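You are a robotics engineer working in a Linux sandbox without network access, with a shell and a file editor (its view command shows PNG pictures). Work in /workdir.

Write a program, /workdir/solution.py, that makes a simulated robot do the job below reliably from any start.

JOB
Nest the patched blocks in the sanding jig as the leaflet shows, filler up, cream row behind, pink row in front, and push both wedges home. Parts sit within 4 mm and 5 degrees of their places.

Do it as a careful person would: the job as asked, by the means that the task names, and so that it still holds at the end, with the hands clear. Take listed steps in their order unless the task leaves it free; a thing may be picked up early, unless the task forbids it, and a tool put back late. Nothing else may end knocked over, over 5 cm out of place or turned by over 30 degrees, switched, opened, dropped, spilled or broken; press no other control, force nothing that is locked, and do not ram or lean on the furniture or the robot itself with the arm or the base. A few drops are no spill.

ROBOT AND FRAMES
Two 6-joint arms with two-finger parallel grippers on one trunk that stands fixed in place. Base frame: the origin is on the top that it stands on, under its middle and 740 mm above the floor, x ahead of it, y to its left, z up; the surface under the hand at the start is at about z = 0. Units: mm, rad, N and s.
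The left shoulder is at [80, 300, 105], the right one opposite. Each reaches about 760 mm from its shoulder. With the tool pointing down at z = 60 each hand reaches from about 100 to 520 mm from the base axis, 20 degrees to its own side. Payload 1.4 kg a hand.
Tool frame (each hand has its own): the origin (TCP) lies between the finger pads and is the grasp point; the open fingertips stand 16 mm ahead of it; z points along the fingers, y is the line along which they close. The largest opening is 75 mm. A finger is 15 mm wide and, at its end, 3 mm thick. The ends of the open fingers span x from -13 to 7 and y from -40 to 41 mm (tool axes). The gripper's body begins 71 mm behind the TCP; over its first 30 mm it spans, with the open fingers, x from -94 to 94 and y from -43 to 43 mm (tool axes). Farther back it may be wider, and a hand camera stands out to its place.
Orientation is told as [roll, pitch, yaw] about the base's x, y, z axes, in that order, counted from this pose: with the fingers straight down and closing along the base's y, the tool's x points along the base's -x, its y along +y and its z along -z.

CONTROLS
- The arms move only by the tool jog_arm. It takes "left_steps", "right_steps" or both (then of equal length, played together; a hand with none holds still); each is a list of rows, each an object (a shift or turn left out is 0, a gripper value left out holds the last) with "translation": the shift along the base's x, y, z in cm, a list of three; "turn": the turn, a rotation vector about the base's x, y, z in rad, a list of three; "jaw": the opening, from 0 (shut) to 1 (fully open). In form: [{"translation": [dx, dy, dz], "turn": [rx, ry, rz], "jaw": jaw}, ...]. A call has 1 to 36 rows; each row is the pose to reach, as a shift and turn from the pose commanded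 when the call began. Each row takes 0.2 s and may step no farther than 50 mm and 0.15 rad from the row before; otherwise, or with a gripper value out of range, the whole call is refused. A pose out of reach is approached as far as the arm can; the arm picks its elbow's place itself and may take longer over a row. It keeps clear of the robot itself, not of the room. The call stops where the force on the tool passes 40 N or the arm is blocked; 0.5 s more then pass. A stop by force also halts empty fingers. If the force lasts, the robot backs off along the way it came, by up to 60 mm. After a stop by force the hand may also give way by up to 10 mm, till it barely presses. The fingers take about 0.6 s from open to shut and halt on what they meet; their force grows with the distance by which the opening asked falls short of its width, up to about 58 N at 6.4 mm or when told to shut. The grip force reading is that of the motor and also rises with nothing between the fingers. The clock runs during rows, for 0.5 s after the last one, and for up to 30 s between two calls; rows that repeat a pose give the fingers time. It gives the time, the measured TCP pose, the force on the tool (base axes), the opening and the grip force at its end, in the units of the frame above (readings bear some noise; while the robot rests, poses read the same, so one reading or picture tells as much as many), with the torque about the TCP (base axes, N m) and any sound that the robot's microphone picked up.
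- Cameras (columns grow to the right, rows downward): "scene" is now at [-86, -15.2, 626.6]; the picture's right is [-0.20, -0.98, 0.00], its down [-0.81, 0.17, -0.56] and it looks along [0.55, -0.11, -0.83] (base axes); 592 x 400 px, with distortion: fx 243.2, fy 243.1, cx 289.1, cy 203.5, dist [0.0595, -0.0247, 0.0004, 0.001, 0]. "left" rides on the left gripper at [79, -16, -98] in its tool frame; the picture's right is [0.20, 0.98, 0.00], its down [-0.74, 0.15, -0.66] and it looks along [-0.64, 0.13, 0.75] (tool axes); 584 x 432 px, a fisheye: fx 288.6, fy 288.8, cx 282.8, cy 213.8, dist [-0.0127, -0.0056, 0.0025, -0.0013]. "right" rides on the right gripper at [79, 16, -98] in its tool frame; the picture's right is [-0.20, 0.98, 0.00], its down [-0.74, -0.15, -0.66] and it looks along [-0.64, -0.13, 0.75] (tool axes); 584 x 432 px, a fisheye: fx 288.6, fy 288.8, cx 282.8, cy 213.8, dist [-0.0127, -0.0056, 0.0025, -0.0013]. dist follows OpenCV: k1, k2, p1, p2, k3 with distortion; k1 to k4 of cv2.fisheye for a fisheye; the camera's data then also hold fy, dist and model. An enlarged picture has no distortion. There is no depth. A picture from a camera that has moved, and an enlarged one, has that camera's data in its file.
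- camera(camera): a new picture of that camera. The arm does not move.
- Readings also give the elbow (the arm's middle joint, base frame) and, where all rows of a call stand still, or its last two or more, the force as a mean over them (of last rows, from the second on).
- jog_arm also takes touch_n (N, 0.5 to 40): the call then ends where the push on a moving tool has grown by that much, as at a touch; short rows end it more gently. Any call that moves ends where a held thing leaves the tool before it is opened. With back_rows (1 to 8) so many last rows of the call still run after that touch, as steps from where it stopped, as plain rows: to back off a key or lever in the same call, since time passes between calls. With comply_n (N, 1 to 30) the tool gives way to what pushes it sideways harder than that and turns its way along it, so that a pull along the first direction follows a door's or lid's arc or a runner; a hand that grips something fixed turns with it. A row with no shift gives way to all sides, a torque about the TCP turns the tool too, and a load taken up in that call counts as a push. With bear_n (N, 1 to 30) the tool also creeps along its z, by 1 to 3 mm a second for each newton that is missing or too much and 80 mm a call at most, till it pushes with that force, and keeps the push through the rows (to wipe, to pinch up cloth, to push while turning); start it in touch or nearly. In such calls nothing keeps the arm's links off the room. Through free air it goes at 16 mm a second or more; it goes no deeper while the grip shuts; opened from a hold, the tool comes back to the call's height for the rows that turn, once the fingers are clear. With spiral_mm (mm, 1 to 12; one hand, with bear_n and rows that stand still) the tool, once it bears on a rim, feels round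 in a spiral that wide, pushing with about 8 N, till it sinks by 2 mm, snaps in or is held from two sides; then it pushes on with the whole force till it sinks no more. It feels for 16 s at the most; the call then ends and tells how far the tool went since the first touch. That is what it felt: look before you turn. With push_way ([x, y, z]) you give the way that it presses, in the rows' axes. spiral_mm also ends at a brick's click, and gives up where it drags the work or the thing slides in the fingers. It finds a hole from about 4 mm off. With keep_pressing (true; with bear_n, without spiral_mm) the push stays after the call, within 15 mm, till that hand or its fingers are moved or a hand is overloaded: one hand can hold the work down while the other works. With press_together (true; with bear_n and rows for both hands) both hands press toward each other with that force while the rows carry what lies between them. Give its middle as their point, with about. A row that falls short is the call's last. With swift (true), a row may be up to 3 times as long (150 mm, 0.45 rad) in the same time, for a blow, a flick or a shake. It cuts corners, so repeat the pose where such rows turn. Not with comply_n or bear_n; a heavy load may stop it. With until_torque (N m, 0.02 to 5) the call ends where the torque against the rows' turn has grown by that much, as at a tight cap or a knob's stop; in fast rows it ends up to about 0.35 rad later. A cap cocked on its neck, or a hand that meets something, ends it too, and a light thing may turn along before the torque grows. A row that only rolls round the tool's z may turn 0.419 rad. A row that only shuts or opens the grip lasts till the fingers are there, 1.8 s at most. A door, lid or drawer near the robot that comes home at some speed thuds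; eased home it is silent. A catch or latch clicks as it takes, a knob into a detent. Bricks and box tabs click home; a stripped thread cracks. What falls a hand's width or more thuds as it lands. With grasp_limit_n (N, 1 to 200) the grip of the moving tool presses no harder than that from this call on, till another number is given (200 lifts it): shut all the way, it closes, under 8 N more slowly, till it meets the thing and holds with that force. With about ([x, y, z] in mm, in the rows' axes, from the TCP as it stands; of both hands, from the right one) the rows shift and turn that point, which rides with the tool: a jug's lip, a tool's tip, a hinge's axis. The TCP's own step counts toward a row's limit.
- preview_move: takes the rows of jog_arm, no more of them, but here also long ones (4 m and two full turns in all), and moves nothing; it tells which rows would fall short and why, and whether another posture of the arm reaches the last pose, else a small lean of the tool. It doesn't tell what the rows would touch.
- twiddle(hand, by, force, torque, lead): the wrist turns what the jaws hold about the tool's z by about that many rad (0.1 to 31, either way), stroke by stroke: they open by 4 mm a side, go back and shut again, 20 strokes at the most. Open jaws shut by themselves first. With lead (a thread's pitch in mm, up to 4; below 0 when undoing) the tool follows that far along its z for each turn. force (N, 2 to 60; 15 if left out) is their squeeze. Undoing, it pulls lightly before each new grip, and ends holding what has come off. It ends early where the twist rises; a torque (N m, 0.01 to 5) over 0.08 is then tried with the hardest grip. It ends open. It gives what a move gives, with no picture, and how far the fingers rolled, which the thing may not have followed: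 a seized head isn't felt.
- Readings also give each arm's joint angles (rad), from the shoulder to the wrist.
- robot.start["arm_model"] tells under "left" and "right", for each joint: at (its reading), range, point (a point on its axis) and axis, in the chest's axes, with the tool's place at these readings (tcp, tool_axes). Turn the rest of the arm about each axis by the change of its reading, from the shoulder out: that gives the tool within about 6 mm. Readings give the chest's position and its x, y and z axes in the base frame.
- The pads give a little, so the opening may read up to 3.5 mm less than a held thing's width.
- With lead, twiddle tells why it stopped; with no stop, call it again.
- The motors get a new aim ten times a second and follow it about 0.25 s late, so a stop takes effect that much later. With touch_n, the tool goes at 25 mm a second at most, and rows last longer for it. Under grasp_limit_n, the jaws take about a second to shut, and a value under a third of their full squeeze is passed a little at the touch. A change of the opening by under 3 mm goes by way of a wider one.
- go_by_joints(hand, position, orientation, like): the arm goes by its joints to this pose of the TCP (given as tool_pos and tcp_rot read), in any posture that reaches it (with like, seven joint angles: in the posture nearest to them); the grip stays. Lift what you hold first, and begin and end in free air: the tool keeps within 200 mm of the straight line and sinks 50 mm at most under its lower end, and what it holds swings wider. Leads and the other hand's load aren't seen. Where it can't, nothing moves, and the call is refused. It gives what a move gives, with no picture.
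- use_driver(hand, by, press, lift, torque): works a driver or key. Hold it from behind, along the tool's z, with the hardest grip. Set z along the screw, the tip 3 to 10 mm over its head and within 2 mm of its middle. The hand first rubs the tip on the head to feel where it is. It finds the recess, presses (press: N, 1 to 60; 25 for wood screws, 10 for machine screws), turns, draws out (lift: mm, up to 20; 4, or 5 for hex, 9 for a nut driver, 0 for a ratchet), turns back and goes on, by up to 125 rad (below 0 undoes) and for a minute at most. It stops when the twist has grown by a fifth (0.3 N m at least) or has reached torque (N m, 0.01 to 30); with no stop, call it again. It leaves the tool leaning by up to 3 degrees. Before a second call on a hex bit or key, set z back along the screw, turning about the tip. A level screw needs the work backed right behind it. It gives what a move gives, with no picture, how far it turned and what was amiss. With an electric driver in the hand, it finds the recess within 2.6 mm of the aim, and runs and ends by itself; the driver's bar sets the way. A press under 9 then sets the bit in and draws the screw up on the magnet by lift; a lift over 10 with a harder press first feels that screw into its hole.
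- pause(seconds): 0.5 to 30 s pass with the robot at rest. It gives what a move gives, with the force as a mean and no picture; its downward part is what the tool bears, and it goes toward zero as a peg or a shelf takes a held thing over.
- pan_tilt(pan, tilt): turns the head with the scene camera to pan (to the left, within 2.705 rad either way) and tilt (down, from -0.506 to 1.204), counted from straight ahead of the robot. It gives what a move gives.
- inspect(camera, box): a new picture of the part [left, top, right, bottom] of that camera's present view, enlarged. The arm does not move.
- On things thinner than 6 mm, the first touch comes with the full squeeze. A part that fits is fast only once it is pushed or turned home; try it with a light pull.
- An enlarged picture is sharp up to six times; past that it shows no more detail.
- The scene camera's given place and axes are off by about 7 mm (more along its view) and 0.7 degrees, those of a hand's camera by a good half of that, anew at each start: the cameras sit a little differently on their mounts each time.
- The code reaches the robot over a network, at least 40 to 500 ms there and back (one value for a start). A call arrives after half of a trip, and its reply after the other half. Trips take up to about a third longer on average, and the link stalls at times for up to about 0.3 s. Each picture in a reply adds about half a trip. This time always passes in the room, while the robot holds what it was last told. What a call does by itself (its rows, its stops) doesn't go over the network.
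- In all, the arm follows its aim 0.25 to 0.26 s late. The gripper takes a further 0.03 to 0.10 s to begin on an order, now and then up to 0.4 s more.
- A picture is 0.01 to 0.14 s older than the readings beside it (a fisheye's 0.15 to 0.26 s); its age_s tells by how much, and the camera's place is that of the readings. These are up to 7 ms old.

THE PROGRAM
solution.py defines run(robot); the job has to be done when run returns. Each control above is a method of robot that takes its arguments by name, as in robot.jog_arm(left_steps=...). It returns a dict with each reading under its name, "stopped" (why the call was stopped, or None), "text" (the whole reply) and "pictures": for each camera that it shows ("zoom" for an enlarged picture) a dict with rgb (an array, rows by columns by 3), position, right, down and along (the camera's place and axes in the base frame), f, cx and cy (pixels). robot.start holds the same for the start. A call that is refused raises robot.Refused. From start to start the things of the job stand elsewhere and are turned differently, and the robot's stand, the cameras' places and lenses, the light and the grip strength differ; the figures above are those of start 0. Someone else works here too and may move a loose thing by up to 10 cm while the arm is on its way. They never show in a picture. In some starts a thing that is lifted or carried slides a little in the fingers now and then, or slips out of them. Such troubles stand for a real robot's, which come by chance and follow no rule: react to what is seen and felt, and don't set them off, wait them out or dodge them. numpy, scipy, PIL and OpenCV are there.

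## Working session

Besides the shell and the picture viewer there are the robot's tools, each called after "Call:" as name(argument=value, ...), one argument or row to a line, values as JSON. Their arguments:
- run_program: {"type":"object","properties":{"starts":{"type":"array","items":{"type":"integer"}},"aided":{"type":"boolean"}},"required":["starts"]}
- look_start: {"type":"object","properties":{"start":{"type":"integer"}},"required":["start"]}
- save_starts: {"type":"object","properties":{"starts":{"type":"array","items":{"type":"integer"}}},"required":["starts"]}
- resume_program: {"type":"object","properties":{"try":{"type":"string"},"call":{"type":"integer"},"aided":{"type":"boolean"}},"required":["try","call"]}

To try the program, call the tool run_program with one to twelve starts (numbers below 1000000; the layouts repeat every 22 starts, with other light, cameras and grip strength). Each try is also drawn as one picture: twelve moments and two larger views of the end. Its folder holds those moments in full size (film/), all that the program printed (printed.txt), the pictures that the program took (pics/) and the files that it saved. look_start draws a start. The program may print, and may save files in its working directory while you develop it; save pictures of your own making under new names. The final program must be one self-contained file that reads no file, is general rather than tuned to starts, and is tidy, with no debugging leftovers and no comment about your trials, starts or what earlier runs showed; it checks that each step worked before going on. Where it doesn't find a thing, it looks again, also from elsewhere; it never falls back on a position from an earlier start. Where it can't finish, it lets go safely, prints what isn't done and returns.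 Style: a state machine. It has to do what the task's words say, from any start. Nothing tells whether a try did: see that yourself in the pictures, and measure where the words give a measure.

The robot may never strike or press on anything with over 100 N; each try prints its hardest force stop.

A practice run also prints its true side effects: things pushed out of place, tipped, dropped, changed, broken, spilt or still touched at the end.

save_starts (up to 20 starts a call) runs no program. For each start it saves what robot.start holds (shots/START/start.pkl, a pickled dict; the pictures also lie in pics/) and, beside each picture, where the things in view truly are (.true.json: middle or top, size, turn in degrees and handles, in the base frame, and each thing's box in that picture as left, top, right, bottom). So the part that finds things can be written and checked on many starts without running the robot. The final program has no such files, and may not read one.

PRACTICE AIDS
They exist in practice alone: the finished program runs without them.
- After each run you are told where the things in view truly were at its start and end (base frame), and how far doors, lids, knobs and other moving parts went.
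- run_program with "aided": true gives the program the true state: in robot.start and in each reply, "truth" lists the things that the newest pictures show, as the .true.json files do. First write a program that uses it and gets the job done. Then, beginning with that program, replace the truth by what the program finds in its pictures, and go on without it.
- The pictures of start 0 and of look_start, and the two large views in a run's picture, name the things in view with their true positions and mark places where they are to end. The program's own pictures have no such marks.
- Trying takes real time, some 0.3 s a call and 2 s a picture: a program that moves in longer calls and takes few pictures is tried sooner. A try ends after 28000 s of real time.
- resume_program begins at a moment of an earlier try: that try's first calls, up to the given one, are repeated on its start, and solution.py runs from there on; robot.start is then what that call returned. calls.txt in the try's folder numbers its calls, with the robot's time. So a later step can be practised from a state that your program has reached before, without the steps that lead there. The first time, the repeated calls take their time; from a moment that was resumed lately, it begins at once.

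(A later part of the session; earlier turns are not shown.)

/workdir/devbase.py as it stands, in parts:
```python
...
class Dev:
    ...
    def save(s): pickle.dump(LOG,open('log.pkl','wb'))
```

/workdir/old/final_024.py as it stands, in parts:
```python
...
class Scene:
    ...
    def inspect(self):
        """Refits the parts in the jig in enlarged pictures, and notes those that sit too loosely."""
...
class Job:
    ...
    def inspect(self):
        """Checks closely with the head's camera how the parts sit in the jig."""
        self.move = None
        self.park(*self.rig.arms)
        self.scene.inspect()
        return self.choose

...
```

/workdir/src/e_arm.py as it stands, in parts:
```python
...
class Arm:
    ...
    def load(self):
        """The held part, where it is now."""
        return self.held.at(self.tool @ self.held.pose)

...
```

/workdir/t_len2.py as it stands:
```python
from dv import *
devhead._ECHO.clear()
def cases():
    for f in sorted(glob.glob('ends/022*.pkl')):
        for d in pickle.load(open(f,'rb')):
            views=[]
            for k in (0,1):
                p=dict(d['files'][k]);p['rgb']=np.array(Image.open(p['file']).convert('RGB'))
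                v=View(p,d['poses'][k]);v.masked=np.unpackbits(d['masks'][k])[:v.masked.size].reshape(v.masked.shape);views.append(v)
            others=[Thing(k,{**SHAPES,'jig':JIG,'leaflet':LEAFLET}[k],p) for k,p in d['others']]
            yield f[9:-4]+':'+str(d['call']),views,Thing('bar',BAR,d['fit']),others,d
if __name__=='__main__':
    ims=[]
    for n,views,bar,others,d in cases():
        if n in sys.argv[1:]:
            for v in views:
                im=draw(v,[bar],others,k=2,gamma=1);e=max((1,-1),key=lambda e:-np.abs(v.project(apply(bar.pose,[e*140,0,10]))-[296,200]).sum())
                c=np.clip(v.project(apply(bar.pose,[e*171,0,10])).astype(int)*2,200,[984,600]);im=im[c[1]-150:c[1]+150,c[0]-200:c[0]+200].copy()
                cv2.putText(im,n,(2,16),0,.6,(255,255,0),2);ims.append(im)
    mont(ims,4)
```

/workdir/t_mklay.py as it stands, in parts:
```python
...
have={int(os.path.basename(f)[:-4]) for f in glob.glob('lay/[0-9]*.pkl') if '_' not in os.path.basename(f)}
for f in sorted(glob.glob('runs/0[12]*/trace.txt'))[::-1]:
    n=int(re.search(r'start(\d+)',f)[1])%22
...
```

View /workdir/runs/025_start232/film.png

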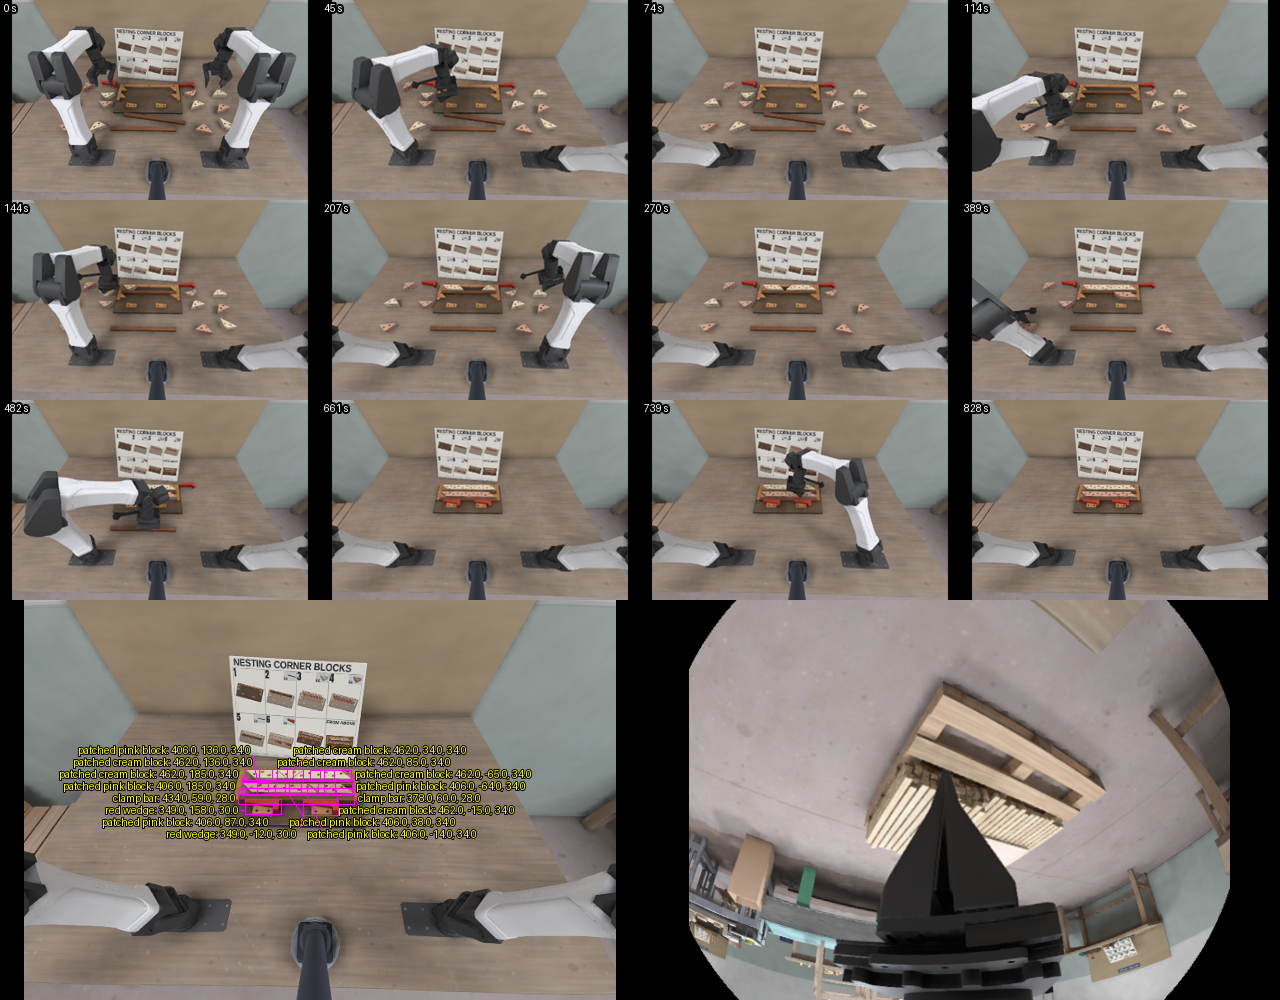

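```bash
cd /workdir; sed -n 285,430p runs/025_start232/calls.txt | awk '{printf "%s:%s:%s ", $1,$2,substr($4,1,3)}'; echo; cat > t_fshow.py <<'E'
import sys,glob,os
from PIL import Image,ImageDraw
run='/workdir/runs/'+sys.argv[1];want=list(map(int,sys.argv[2].split(',')));cols=int(sys.argv[3])
calls=[l.split() for l in open(run+'/calls.txt')];pc=[int(c[0]) for c in calls if c[3] in('camera','inspect')]
fs=[f for f in sorted(glob.glob(run+'/pics/*.png'),key=lambda f:int(os.path.basename(f).split('_')[0])) if not os.path.basename(f).startswith('000')]
print(len(pc),len(fs));m=dict(zip(pc,fs))
w,h=592,432;M=Image.new('RGB',(w*cols,h*((len(want)-1)//cols+1)))
for k,c in enumerate(want):
    im=Image.open(m[c]).convert('RGB');ImageDraw.Draw(im).text((5,5),str(c),fill=(255,255,0));M.paste(im,(k%cols*w,k//cols*h))
M.save('/workdir/v/a.png')
E
python3 t_fshow.py 025_start232 336,339,342,344,348,351,359,363,383,384,412,413 3
```

```text
285:535.7:jog 286:537.3:jog 287:539.5:jog 288:539.5:cam 289:545.3:jog 290:545.3:cam 291:546.7:jog 292:549.2:jog 293:549.2:cam 294:551.0:jog 295:552.5:jog 296:552.6:cam 297:557.4:jog 298:557.5:cam 299:560.4:jog 300:565.0:jog 301:568.2:jog 302:568.2:cam 303:575.3:jog 304:583.3:jog 305:584.6:jog 306:584.7:cam 307:586.4:jog 308:588.0:jog 309:589.8:jog 310:592.0:jog 311:592.0:cam 312:595.1:jog 313:598.7:jog 314:600.7:jog 315:604.0:jog 316:604.0:cam 317:606.5:jog 318:607.7:jog 319:608.9:jog 320:610.5:jog 321:610.5:cam 322:613.0:jog 323:613.1:cam 324:614.8:jog 325:616.4:jog 326:618.0:jog 327:620.2:jog 328:620.3:cam 329:623.3:jog 330:623.4:cam 331:624.7:jog 332:627.1:jog 333:627.2:cam 334:629.2:jog 335:630.1:jog 336:630.2:cam 337:632.0:jog 338:633.0:jog 339:633.0:cam 340:634.4:jog 341:636.0:jog 342:636.0:cam 343:640.7:jog 344:640.8:cam 345:643.7:jog 346:648.3:jog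 347:651.5:jog 348:651.5:cam 349:654.1:jog 350:660.5:jog 351:660.6:cam 352:660.7:ins 353:660.8:ins 354:660.9:ins 355:661.0:ins 356:661.1:ins 357:661.2:ins 358:669.5:jog 359:669.5:cam 360:671.6:jog 361:673.2:jog 362:675.0:jog 363:675.0:cam 364:676.9:jog 365:677.9:jog 366:678.0:cam 367:679.8:jog 368:680.7:jog 369:680.8:cam 370:682.5:jog 371:684.1:jog 372:684.1:cam 373:692.7:jog 374:693.4:jog 375:701.4:jog 376:702.4:jog 377:702.4:cam 378:705.4:jog 379:708.0:jog 380:711.4:jog 381:711.5:cam 382:719.9:jog 383:719.9:ins 384:720.0:ins 385:728.4:jog 386:729.2:jog 387:729.2:cam 388:731.3:jog 389:732.9:jog 390:734.5:jog 391:734.5:cam 392:736.3:jog 393:737.3:jog 394:737.3:cam 395:739.2:jog 396:740.2:jog 397:740.3:cam 398:742.0:jog 399:743.6:jog 400:743.7:cam 401:752.4:jog 402:753.2:jog 403:761.2:jog 404:762.2:jog 405:762.2:cam 406:765.1:jog 407:768.0:jog 408:771.6:jog 409:771.6:cam 410:780.1:jog 411:780.9:jog 412:781.0:ins 413:781.1:ins 414:788.6:jog 415:788.7:cam 416:791.7:jog 417:793.9:jog 418:797.2:jog 419:797.3:cam 420:804.5:jog 421:811.5:jog 422:811.5:cam 423:814.5:jog 424:817.0:jog 425:820.4:jog 426:820.5:cam 427:827.6:jog 428:827.6:ins 429:827.7:ins 
153 153
```

View /workdir/v/a.png

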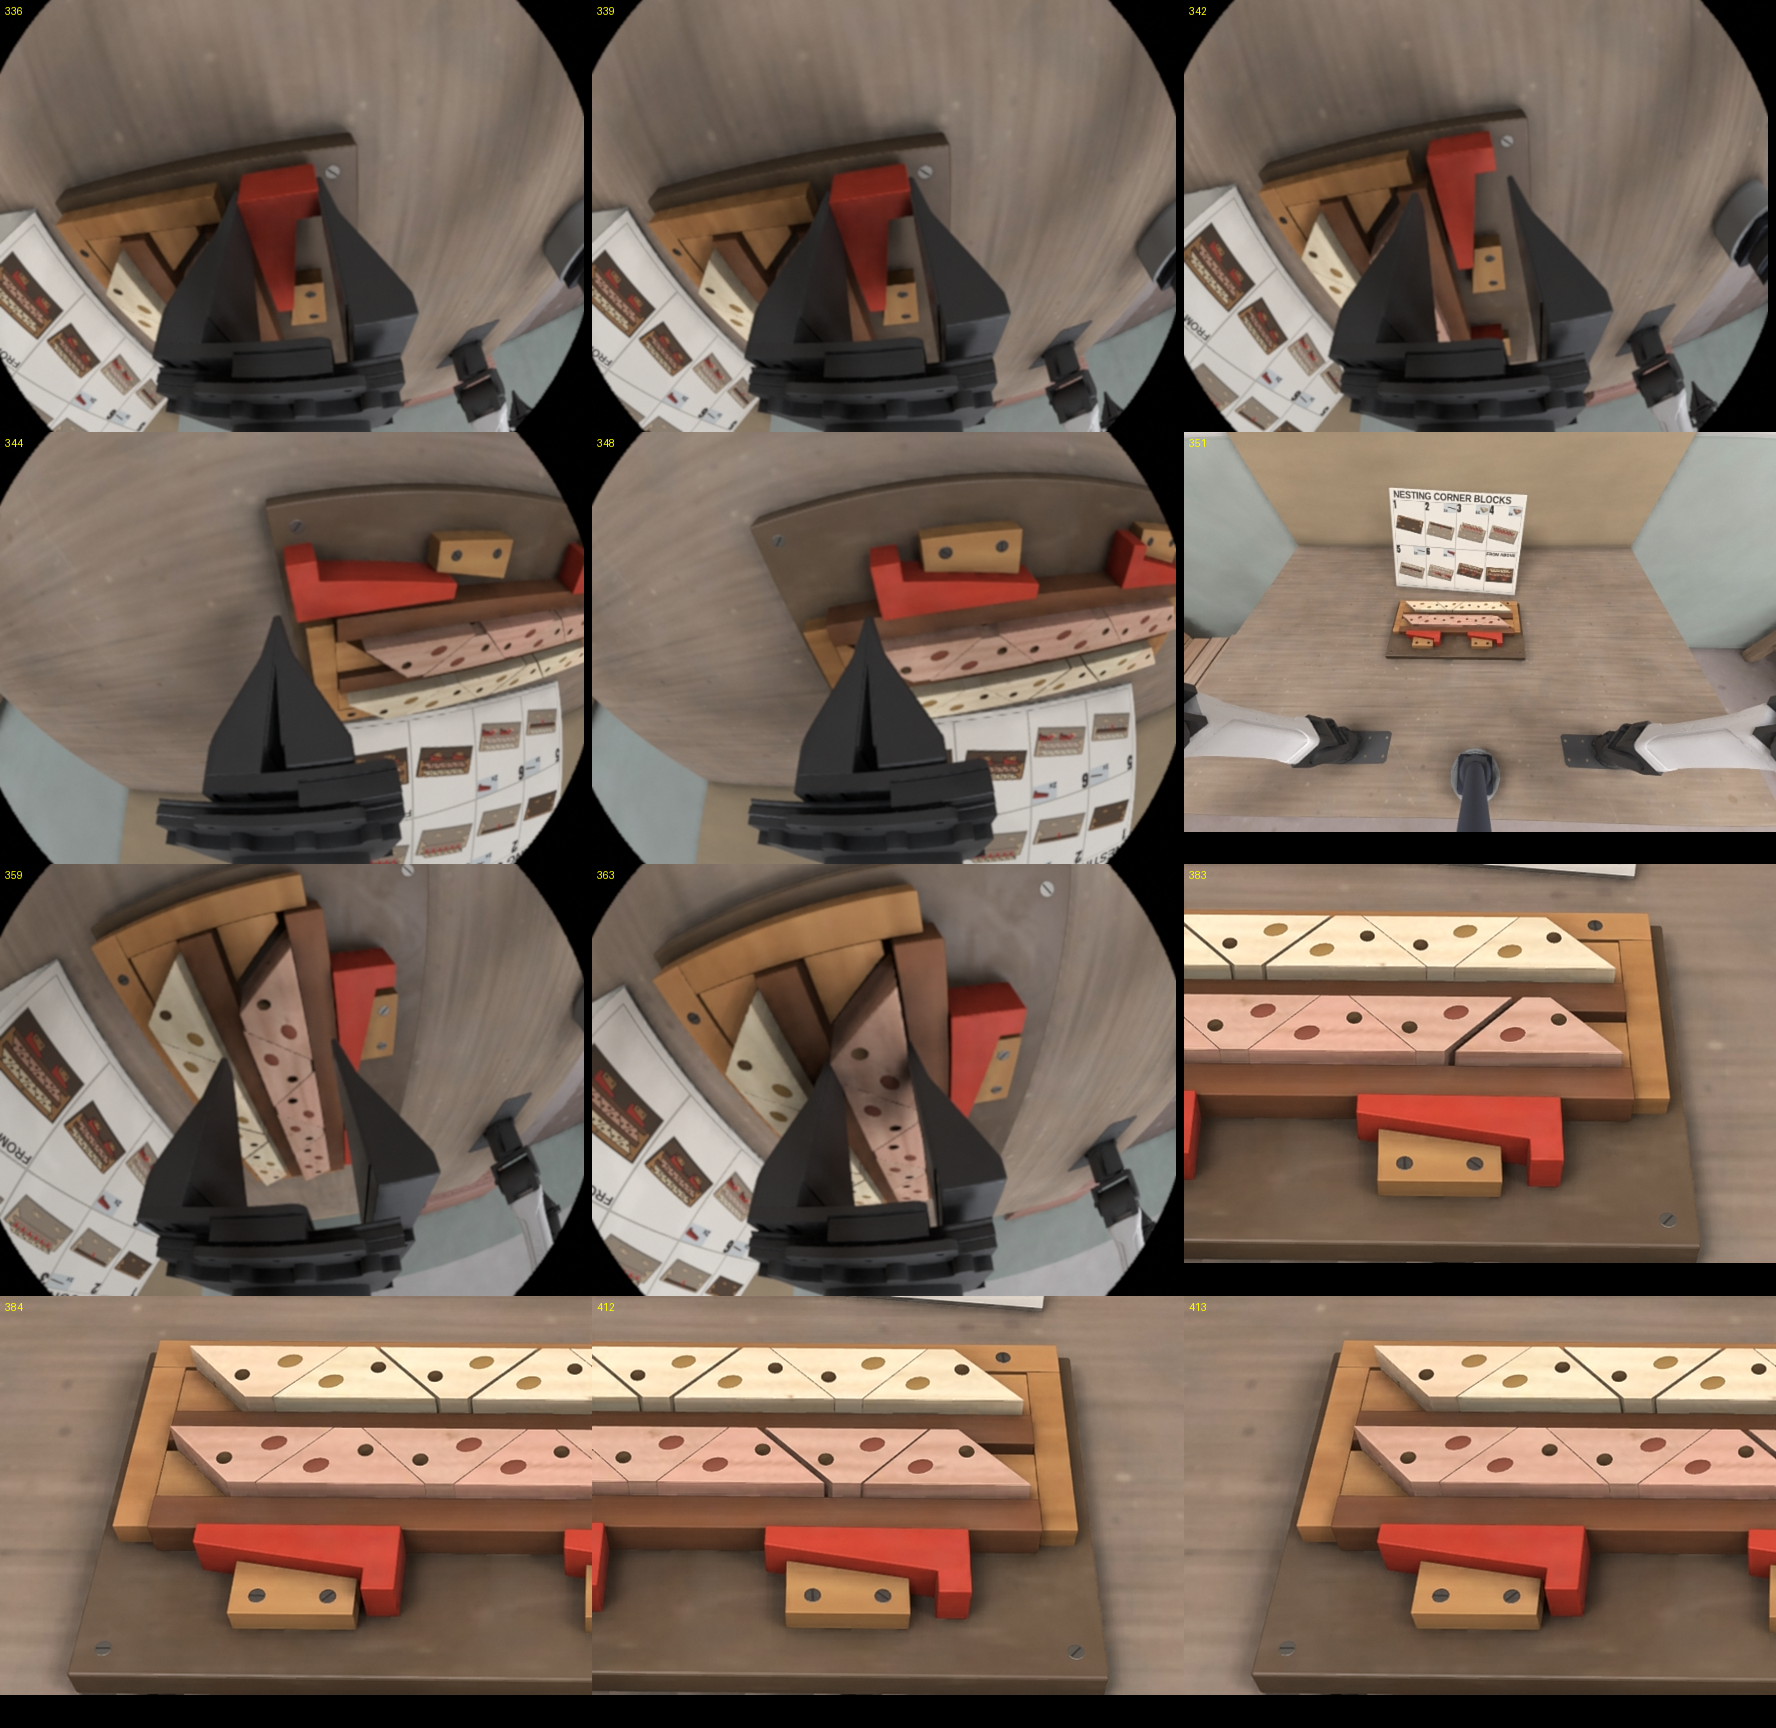

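```bash
cd /workdir; sed -n 1,286p runs/025_start232/calls.txt | awk '$4!="jog_arm"{printf "%s:%s:%s ", $1,int($2),substr($4,1,1)}'; echo; grep -B6 -A3 "held back" runs/02[0123]_start*/trace.txt | sed 's/runs\///; s/\/trace.txt//; s/  */ /g' | cut -c1-220
```

```text
2:1:c 4:3:c 6:4:c 8:6:c 11:22:c 12:22:i 13:23:i 14:23:i 15:23:i 16:23:i 17:24:i 18:24:i 20:37:c 22:40:c 24:44:c 27:59:c 29:62:c 31:66:c 35:83:c 40:91:c 42:94:c 43:94:i 44:94:i 47:99:c 48:99:i 49:99:i 52:103:c 54:107:c 59:114:c 61:122:c 64:126:c 67:130:c 69:137:c 74:144:c 77:156:c 80:160:c 83:163:c 86:166:c 89:181:c 94:189:c 96:196:c 99:200:c 102:204:c 104:207:c 109:215:c 112:227:c 115:231:c 118:234:c 120:237:c 125:245:c 127:250:c 130:255:c 133:258:c 136:261:c 140:275:c 145:282:c 148:292:c 151:297:c 154:300:c 158:315:c 163:323:c 166:333:c 169:338:c 172:341:c 174:348:c 179:355:c 182:364:c 185:369:c 188:372:c 192:386:c 197:393:c 199:397:c 202:402:c 205:405:c 207:411:c 212:418:c 214:423:c 217:427:c 220:431:c 222:434:c 227:441:c 229:445:c 232:450:c 235:453:c 237:457:c 242:464:c 244:470:c 247:474:c 250:478:c 252:481:c 258:490:c 260:493:c 261:494:i 262:494:i 265:498:c 266:499:i 267:499:i 270:502:c 272:504:c 276:513:c 279:522:i 280:522:i 283:532:c 
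021_start60-[322] locate left 0.00 0.00 [-0. -0. 0. -0. 0. 0.] exp [0.98 1.01 0.7 ] left [1.51 1.46 1.16 0.31 0.33 0.31]
021_start60-[322] locate left 0.93 144.70 [-0.5 -0.89 0.27 0.04 0.03 -0.07] exp [0.98 1.01 0.7 ] left [0.61 0.59 0.69 0.23 0.23 0.22]
021_start60-[322] track pink [ 7.41 434.83 -165.63] [0.02 0. 0.04] 0.93 144.70
021_start60-[323] send left 11 None {'touch_n': 12.0} None [ 3.2 1.33 12.7 0.13 -2.16 0.38] [2.9, -0.6, 1.8] 0.10
021_start60-[324] send left 15 None {'touch_n': 12.0} stopped in row 4 (left hand): the force on the tool changed [ 69.72 -57.75 57.73 -0.04 -11.52 0.88] [-7.0, -1.3, 2.9] 0.10
021_start60-[325] send left 9 None {} None [ -0.77 -0.14 -18.75 -0.27 3.03 -0.06] [0.4, -0.2, -2.4] 0.10
021_start60:[325] TROUBLE the left arm is held back
021_start60-[325] STATE recover
021_start60-[325] STATE survey
021_start60-[326] send left 35 0.10 {} None [ 0.47 2.78 -2.97 -0.74 0.49 -0.28] [-2.0, 1.8, 1.4] 0.10
```

```bash
cd /workdir; python3 t_fshow.py 025_start232 279,306,311,316,321,323 3; python3 - <<'E'
import glob,os,json
run='/workdir/runs/025_start232'
calls=[l.split() for l in open(run+'/calls.txt')];pc=[int(c[0]) for c in calls if c[3] in('camera','inspect')]
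fs=[f for f in sorted(glob.glob(run+'/pics/*.png'),key=lambda f:int(os.path.basename(f).split('_')[0])) if not os.path.basename(f).startswith('000')]
m=dict(zip(pc,fs))
for c in (306,311,316,321,323):
    d=json.load(open(m[c][:-4]+'.json'));print(c,os.path.basename(m[c]),d['position'],d['along'])
E
```

```text
153 153
306 348_right.png [520.6, -311.6, 166.3] [-0.0285, 0.669, -0.7427]
311 353_right.png [520.6, -312.9, 165.5] [-0.0251, 0.6723, -0.7398]
316 359_right.png [200.1, -354.9, 172.4] [0.3693, 0.5432, -0.7541]
321 364_right.png [188.8, -379.3, 144.8] [0.441, 0.7112, -0.5476]
323 366_right.png [199.0, -353.4, 169.6] [0.3631, 0.5451, -0.7557]
```

View /workdir/v/a.png

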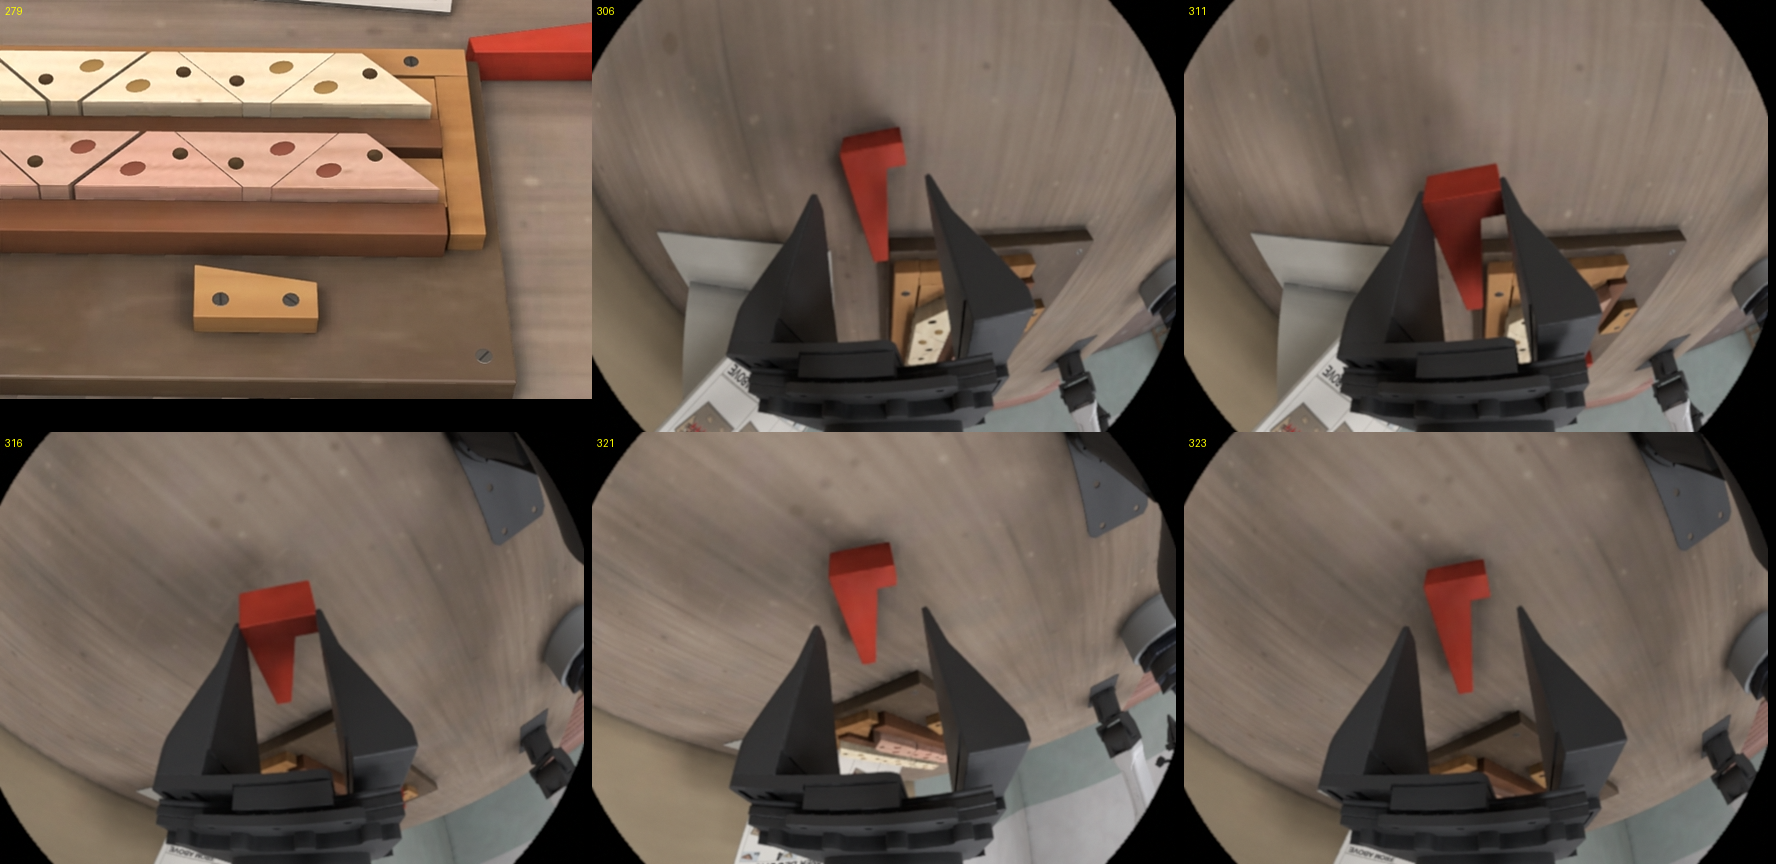

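```bash
cd /workdir; cmp solution.py old/final_024.py && cat > solution.py <<'E'
def run(robot):
    print(robot.start["text"][:1500])
    robot.camera(camera="right")
    robot.camera(camera="scene")
    robot.inspect(camera="scene", box=[250, 130, 398, 230])
E
for s in 226 230; do echo $s; sed -n 28,150p runs/025_start$s/calls.txt | awk '$4!="jog_arm"{printf "%s%s ", $1,substr($4,1,1)}'; echo; done
```

```text
226
29c 31c 33c 35c 41c 43c 44i 45i 48c 49i 50i 52c 53i 54i 56c 57i 58i 61c 62i 63i 65c 66i 67i 69c 70i 71i 74c 75i 76i 80c 85c 87c 92c 94c 95i 96i 99c 100i 101i 104c 108c 113c 115c 118c 121c 125c 130c 132c 135c 138c 141c 143c 148c 
230
28c 30c 32c 37c 38i 39i 40i 41i 42i 43i 44i 45i 46i 49c 51c 56c 58c 59i 60i 63c 64i 65i 67c 68i 69i 72c 73i 74i 76c 77i 78i 81c 82i 83i 85c 86i 87i 90c 91i 92i 94c 95i 96i 99c 100i 101i 105c 110c 112c 117c 119c 120i 121i 124c 125i 126i 129c 133c 138c 140c 143c 146c 
```

Call:
resume_program(
  try="025_start232",
  call=312,
)

```text
start 232: the program ran to its end; ended at 595 s after 3 calls; force stops 0; side effects: none; picture: runs/026_start232/film.png
truly, at the start (base frame, mm): patched cream block middle [210.0, 316.0, 16.0], turned -65.0 degrees; patched cream block middle [222.0, -354.0, 16.0], turned 55.0 degrees; patched cream block middle [360.0, 502.0, 16.0], turned -91.0 degrees; patched cream block middle [355.0, -224.0, 16.0], turned -73.0 degrees; patched cream block middle [409.0, 313.0, 16.0], turned 94.0 degrees; patched cream block middle [441.0, -375.0, 16.0], turned -89.0 degrees; patched pink block middle [201.0, -234.0, 16.0], turned -102.0 degrees; patched pink block middle [197.0, 466.0, 16.0], turned 96.0 degrees; patched pink block middle [331.0, -359.0, 16.0], turned -66.0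 degrees; patched pink block middle [344.0, 310.0, 16.0], turned 88.0 degrees; patched pink block middle [429.0, -205.0, 16.0], turned 106.0 degrees; patched pink block middle [497.0, 458.0, 16.0], turned -46.0 degrees; clamp bar middle [198.0, 77.0, 10.0], turned -90.0 degrees; clamp bar middle [260.0, 24.0, 10.0], turned -98.0 degrees; red wedge middle [516.0, 334.0, 12.0], turned -90.0 degrees; red wedge middle [507.0, -187.0, 12.0], turned -80.0 degrees
truly, at the end (base frame, mm): patched cream block middle [462.0, 185.0, 34.0], turned 90.0 degrees; patched cream block middle [462.0, -65.0, 34.0], turned -90.0 degrees; patched cream block middle [462.0, 85.0, 34.0], turned 90.0 degrees; patched cream block middle [462.0, 34.0, 34.0], turned -90.0 degrees; patched cream block middle [462.0, 136.0, 34.0], turned -90.0 degrees; patched cream block middle [462.0, -16.0, 34.0], turned 90.0 degrees; patched pink block middle [403.0, 40.0, 34.0], turned -91.0 degrees; patched pink block middle [407.0, 185.0, 34.0], turned 90.0 degrees; patched pink block middle [406.0, -5.0, 35.0], turned 90.0 degrees; patched pink block middle [406.0, 87.0, 34.0], turned 90.0 degrees; patched pink block middle [396.0, -46.0, 52.0], turned -97.0 degrees; patched pink block middle [406.0, 136.0, 34.0], turned -91.0 degrees; clamp bar middle [376.0, 60.0, 28.0], turned -91.0 degrees; clamp bar middle [434.0, 59.0, 28.0], turned -90.0 degrees; red wedge middle [349.0, 157.0, 30.0], turned -91.0 degrees; red wedge middle [376.0, -121.0, 57.0], turned -108.0 degrees
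t: 595.1
left_tool_pos: [-167.3, 532.1, 126.7]
left_tcp_rot: [-0.001, -0.167, 2.425]
left_wrist_force: [0.5, -0.1, -0.6]
left_torque: [0.01, -0.02, 0.04]
left_opening: 0.3
left_grasp_force: 0.1
left_joint angles: [-2.349, 0.213, 0.0, 1.567, 1.194, 1.581, 0.073]
left_elbow: [6.7, 354.6, 362.7]
right_tool_pos: [360.9, -146.1, 94.0]
right_tcp_rot: [-0.075, 0.081, 1.555]
right_wrist_force: [7.3, -6.2, 3.6]
right_torque: [0.16, -0.14, -0.54]
right_opening: 39.4
right_grasp_force: 38.8
right_joint angles: [0.63, 0.333, 0.0, 1.576, 1.22, 1.679, -0.929]
right_elbow: [146.9, -235.2, 353.0]
right joints allow a turn about the tool's z of: [3.142, -1.047]
chest position: [0.1, 0.1, 105.0]
chest axes: [[1.0, 0.0, 0.0001], [0.0, 1.0, 0.0], [-0.0001, 0.0, 1.0]]
head pan, tilt: [0.023, 0.951]
```

```bash
cd /workdir; cp old/final_024.py solution.py; ls -d runs/026*; ls runs/026*/pics | tail -5
```

```text
runs/026_start232
357_right.png
358_scene.json
358_scene.png
359_zoom.json
359_zoom.png
```

```bash
cd /workdir; python3 t_fshow.py 025_start226 41,43,48,49,50,52,61,62,63 3; cp v/a.png v/b.png; python3 t_fshow.py 025_start230 56,58,63,64,65,67,72,73,74 3; python3 -c "
from PIL import Image
for f in 'ab':
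    im=Image.open(f'/workdir/v/{f}.png');im.resize((im.width*3//4,im.height*3//4),Image.LANCZOS).save(f'/workdir/v/{f}.png')"
```

```text
208 208
232 232
```

View /workdir/v/b.png

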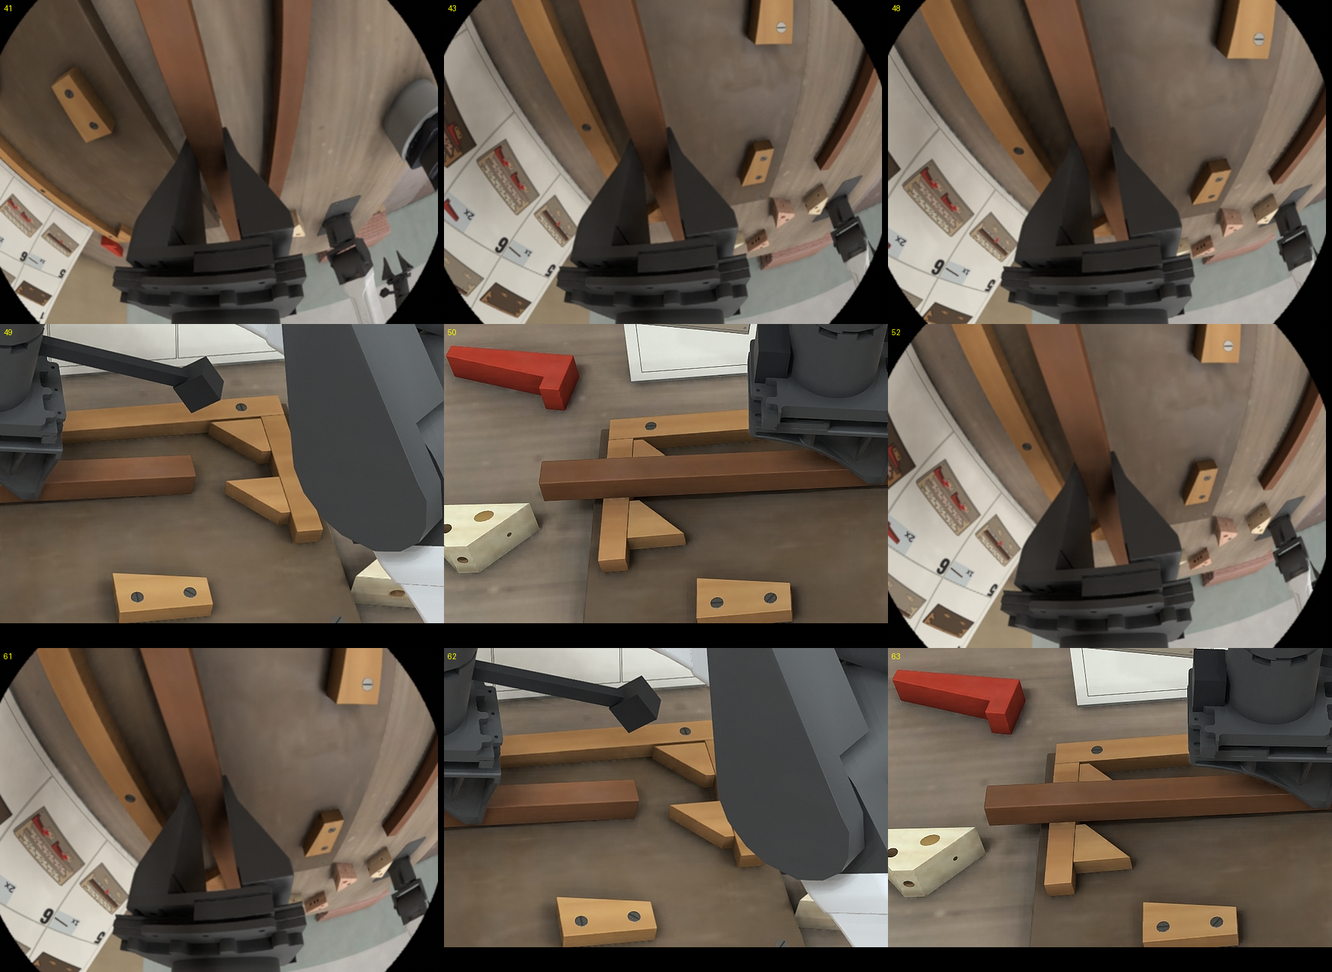

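View /workdir/v/a.png

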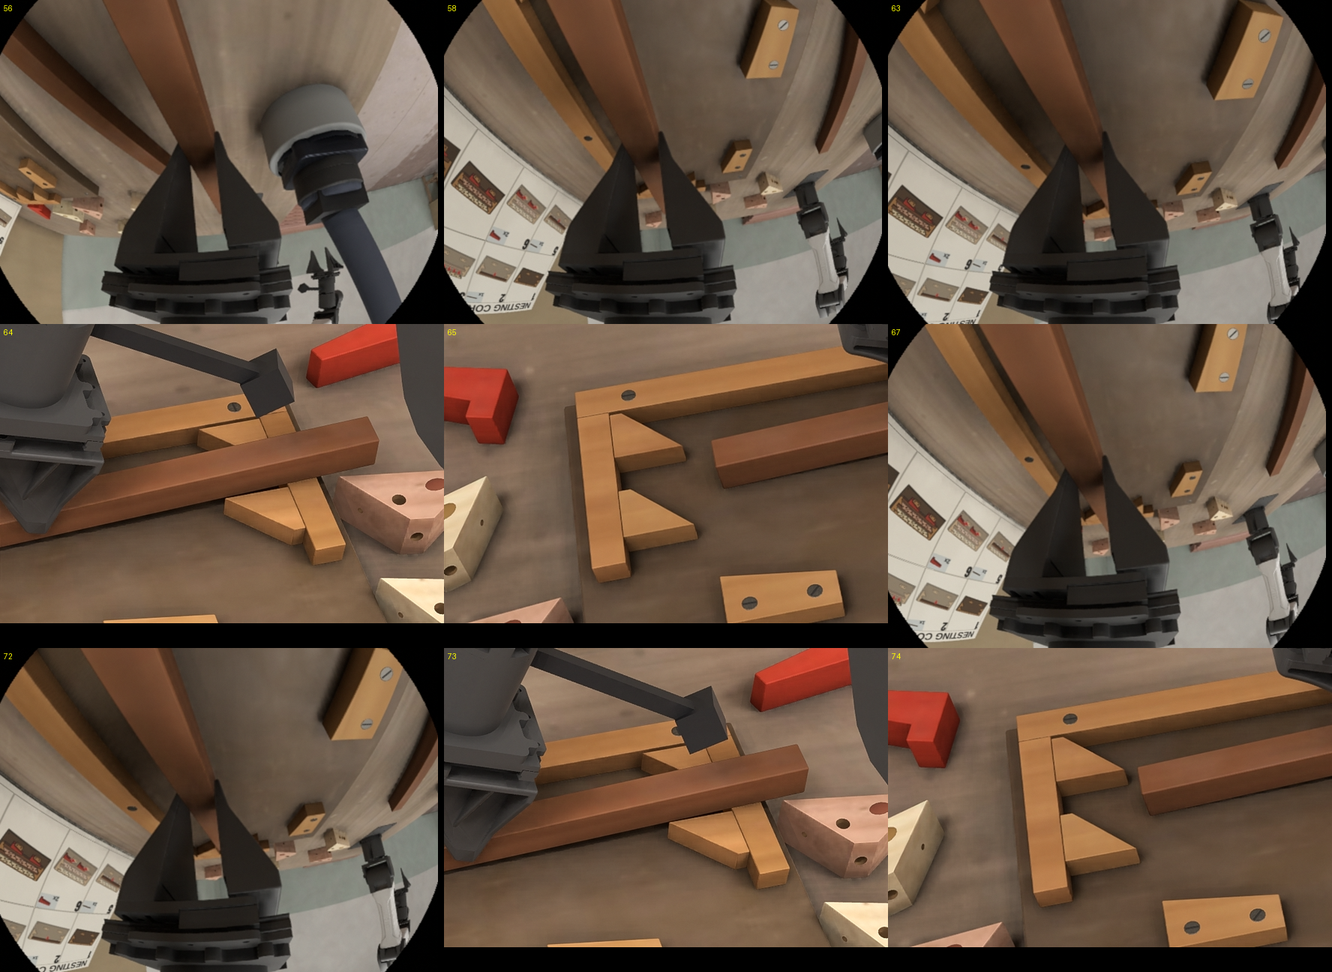

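```bash
cd /workdir; cat t_lendump.py; cat t_len3.py | head -30; ls -la ends | head -50; ls runs | tr '\n' ' '; ls runs/022_start24/pics | head -3
```

```text
"""t_lendump.py RUN stop: dumps what lengthwise_miss sees"""
from dv import *
import f_scene
run=sys.argv[1];r=Replay('runs/'+run,int(sys.argv[2]));devhead._ECHO[:]=[]
out=[];old=f_scene.lengthwise_miss
def spy(views,thing,others):
    res=old(views,thing,others)
    out.append(dict(call=r.k,files=[r.L[r.k-1][2]['pictures']['zoom'],r.L[r.k][2]['pictures']['zoom']],poses=[v.pose for v in views],masks=[np.packbits(v.masked) for v in views],
            fit=thing.pose,res=res,others=[(t.kind,t.pose) for t in others],tool=job.move.arm.tool))
    return res
f_scene.lengthwise_miss=spy
job=Job(r)
try: job.run()
except End: pass
pickle.dump(out,open(f'ends/{run}.pkl','wb'));print(run,r.k,len(out))
sc=job.scene
pickle.dump(dict(jig=sc.jig.pose,leaflet=sc.leaflet.pose,parts=[(p.kind,p.pose) for p in sc.parts],errors=[a.errors for a in job.rig.arms]),open(f'lay/{run}.pkl','wb'))
from t_len2 import *
for n,views,bar,others,d in cases():
    devhead._TRACE.clear();x=lengthwise_miss(views,bar,others);print(n,d['res'],x,[l[5:] for l in devhead._TRACE])
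total 2796
drwxr-xr-x  2 agent agent   4096 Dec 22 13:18 .
drwxr-xr-x 13 agent agent   4096 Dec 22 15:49 ..
-rw-r--r--  1 agent agent      5 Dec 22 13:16 022_start104.pkl
-rw-r--r--  1 agent agent 249117 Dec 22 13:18 022_start24.pkl
-rw-r--r--  1 agent agent 916207 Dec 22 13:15 022_start27.pkl
-rw-r--r--  1 agent agent 248805 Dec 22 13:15 022_start43.pkl
-rw-r--r--  1 agent agent 249117 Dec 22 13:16 022_start52.pkl
-rw-r--r--  1 agent agent 248960 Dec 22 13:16 022_start56.pkl
-rw-r--r--  1 agent agent 311014 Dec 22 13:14 022_start57.pkl
-rw-r--r--  1 agent agent 124221 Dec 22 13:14 022_start81.pkl
-rw-r--r--  1 agent agent 491491 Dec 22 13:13 022_start85.pkl
-rw-r--r--  1 agent agent    670 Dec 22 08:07 log.txt
002_start0 004_start0 005_start0 006_start0 007_start0 007_start1 007_start6 008_start0 008_start10 008_start11 008_start2 008_start3 008_start4 008_start5 008_start7 008_start8 008_start9 009_start15 009_start16 009_start19 010_start19 010_start7 011_start0 011_start2 012_start0 012_start2 013_start0 013_start10 013_start15 013_start2 013_start4 013_start5 013_start7 014_start15 015_start0 015_start10 015_start15 015_start19 015_start2 015_start5 015_start7 016_start1 016_start11 016_start12 016_start13 016_start15 016_start16 016_start3 016_start4 016_start5 016_start6 016_start8 016_start9 017_start11 017_start12 017_start14 017_start15 017_start16 017_start17 017_start18 017_start19 017_start5 017_start6 017_start8 017_start9 018_start16 019_start15 019_start16 019_start19 019_start22 019_start23 019_start32 019_start37 019_start38 019_start41 019_start9 020_start0 020_start15 020_start16 020_start19 020_start2 020_start41 020_start9 021_start20 021_start21 021_start25 021_start26 021_start30 021_start33 021_start34 021_start35 021_start54 021_start59 021_start60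 021_start63 022_start104 022_start126 022_start24 022_start27 022_start43 022_start47 022_start52 022_start56 022_start57 022_start81 022_start82 022_start85 023_start103 023_start107 023_start125 023_start148 023_start28 023_start29 023_start31 023_start36 023_start39 023_start44 023_start45 023_start48 024_start212 024_start213 024_start214 024_start215 024_start216 024_start217 024_start218 024_start219 024_start220 024_start221 024_start222 024_start223 025_start224 025_start225 025_start226 025_start227 025_start228 025_start229 025_start230 025_start231 025_start232 025_start233 025_start234 025_start235 026_start232 000_left.json
000_left.png
000_right.json
```

```bash
cd /workdir; sed -n 1,22p t_len2.py; cat runs/025_start226/pics/$(ls runs/025_start226/pics | grep zoom.json | sed -n 12p); echo; grep -h "] ends" runs/023_start*/trace.txt | sed 's/  */ /g' | cut -c1-60 | awk '{printf "%s/%d ", $3,$4}'; echo; grep -h "] ends" runs/022_start27/trace.txt runs/022_start85/trace.txt | sed 's/  */ /g' | cut -c1-70
```

```text
from dv import *
devhead._ECHO.clear()
def cases():
    for f in sorted(glob.glob('ends/022*.pkl')):
        for d in pickle.load(open(f,'rb')):
            views=[]
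            for k in (0,1):
                p=dict(d['files'][k]);p['rgb']=np.array(Image.open(p['file']).convert('RGB'))
                v=View(p,d['poses'][k]);v.masked=np.unpackbits(d['masks'][k])[:v.masked.size].reshape(v.masked.shape);views.append(v)
            others=[Thing(k,{**SHAPES,'jig':JIG,'leaflet':LEAFLET}[k],p) for k,p in d['others']]
            yield f[9:-4]+':'+str(d['call']),views,Thing('bar',BAR,d['fit']),others,d
if __name__=='__main__':
    ims=[]
    for n,views,bar,others,d in cases():
        if n in sys.argv[1:]:
            for v in views:
                im=draw(v,[bar],others,k=2,gamma=1);e=max((1,-1),key=lambda e:-np.abs(v.project(apply(bar.pose,[e*140,0,10]))-[296,200]).sum())
                c=np.clip(v.project(apply(bar.pose,[e*171,0,10])).astype(int)*2,200,[984,600]);im=im[c[1]-150:c[1]+150,c[0]-200:c[0]+200].copy()
                cv2.putText(im,n,(2,16),0,.6,(255,255,0),2);ims.append(im)
    mont(ims,4)
{"position": [-76.4, -8.4, 637.3], "right": [-0.1001, -0.995, 0.0], "down": [-0.7429, 0.0748, -0.6652], "along": [0.6619, -0.0666, -0.7467], "f": 1501.1, "cx": 51.5, "cy": 205.4, "age_s": 0.042}
0.94/112 0.72/102 0.93/103 0.94/150 0.91/127 0.96/139 0.94/144 0.91/133 0.95/118 0.94/174 0.95/163 0.90/127 0.97/112 0.95/95 0.97/77 0.94/137 0.96/130 0.99/175 0.99/182 0.98/188 0.98/198 0.92/229 0.96/234 0.96/228 0.96/215 0.95/187 0.98/204 1.00/215 0.97/203 0.97/217 0.96/212 0.98/228 0.95/186 0.99/184 0.98/185 0.98/192 1.00/201 0.90/200 0.97/211 0.98/202 1.00/201 1.00/208 0.95/191 0.99/215 0.99/190 0.99/198 0.96/191 0.99/189 0.95/224 0.96/246 0.96/264 0.95/269 
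[43] ends 1.00 191.10 [ 0. 1.02 0.55 -0.29 -0.19 0.01]
[48] ends 0.98 208.10 [ 0.1 0.35 0.22 -0.24 0.24 0.01]
[53] ends 0.93 190.80 [ 0.13 0.8 0.42 -0.19 0.14 -0. ]
[57] ends 0.91 174.00 [ 0.06 0.03 1. -0.1 -0.12 0.01]
[62] ends 0.98 204.40 [ 0.12 -0.2 0.34 -0.27 0.24 0. ]
[66] ends 0.93 180.90 [ 0.03 0.01 0.78 -0.26 -0.14 0.01]
[71] ends 0.99 208.40 [ 0.1 0.3 0.25 -0.01 0.24 0. ]
[76] ends 0.92 189.50 [ 0.11 -0. 0.09 0.46 0.14 -0.01]
[80] ends 0.93 178.00 [ 0.02 0.01 0.68 -0.16 -0.16 0.02]
[85] ends 1.00 205.40 [ 0.13 0. 0.25 0.15 0.2 -0. ]
[90] ends 0.95 186.50 [ 0.02 2.1 -0.77 0.21 0.13 -0. ]
[94] ends 0.92 168.40 [ 0.07 0.02 1.14 -0.07 -0.17 0.01]
[99] ends 0.98 201.40 [ 0.11 0.05 0.41 0.05 0.26 -0. ]
[334] ends 0.97 219.30 [-0. 0.72 0.45 -1.27 -0.09 0.02]
[339] ends 0.96 233.00 [ 0.11 -0.23 0.34 -0.5 0.29 -0.01]
[206] ends 0.91 114.10 [ 0.12 -0.68 0.84 -0.33 -0.07 0.01]
[211] ends 0.96 107.10 [ 0.14 0.56 0.34 -0.16 0.04 -0.03]
[215] ends 0.98 115.10 [ 1.31 12.89 -0.21 -0.9 -0.12 -0.28]
[220] ends 0.98 112.10 [ 0.18 1.87 0.68 0.18 0.01 -0.04]
[224] ends 0.93 116.00 [-0.05 11.48 1.22 -1.38 0.76 -0.5 ]
[229] ends 0.94 113.70 [ 0.14 2.21 0.47 0.06 0.01 -0.04]
[535] ends 0.93 145.40 [-0.11 -2.21 -0.21 -0.72 -0.04 0.06]
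[540] ends 0.94 138.70 [ 0.14 0.48 0.13 0.15 0.06 -0.06]
```

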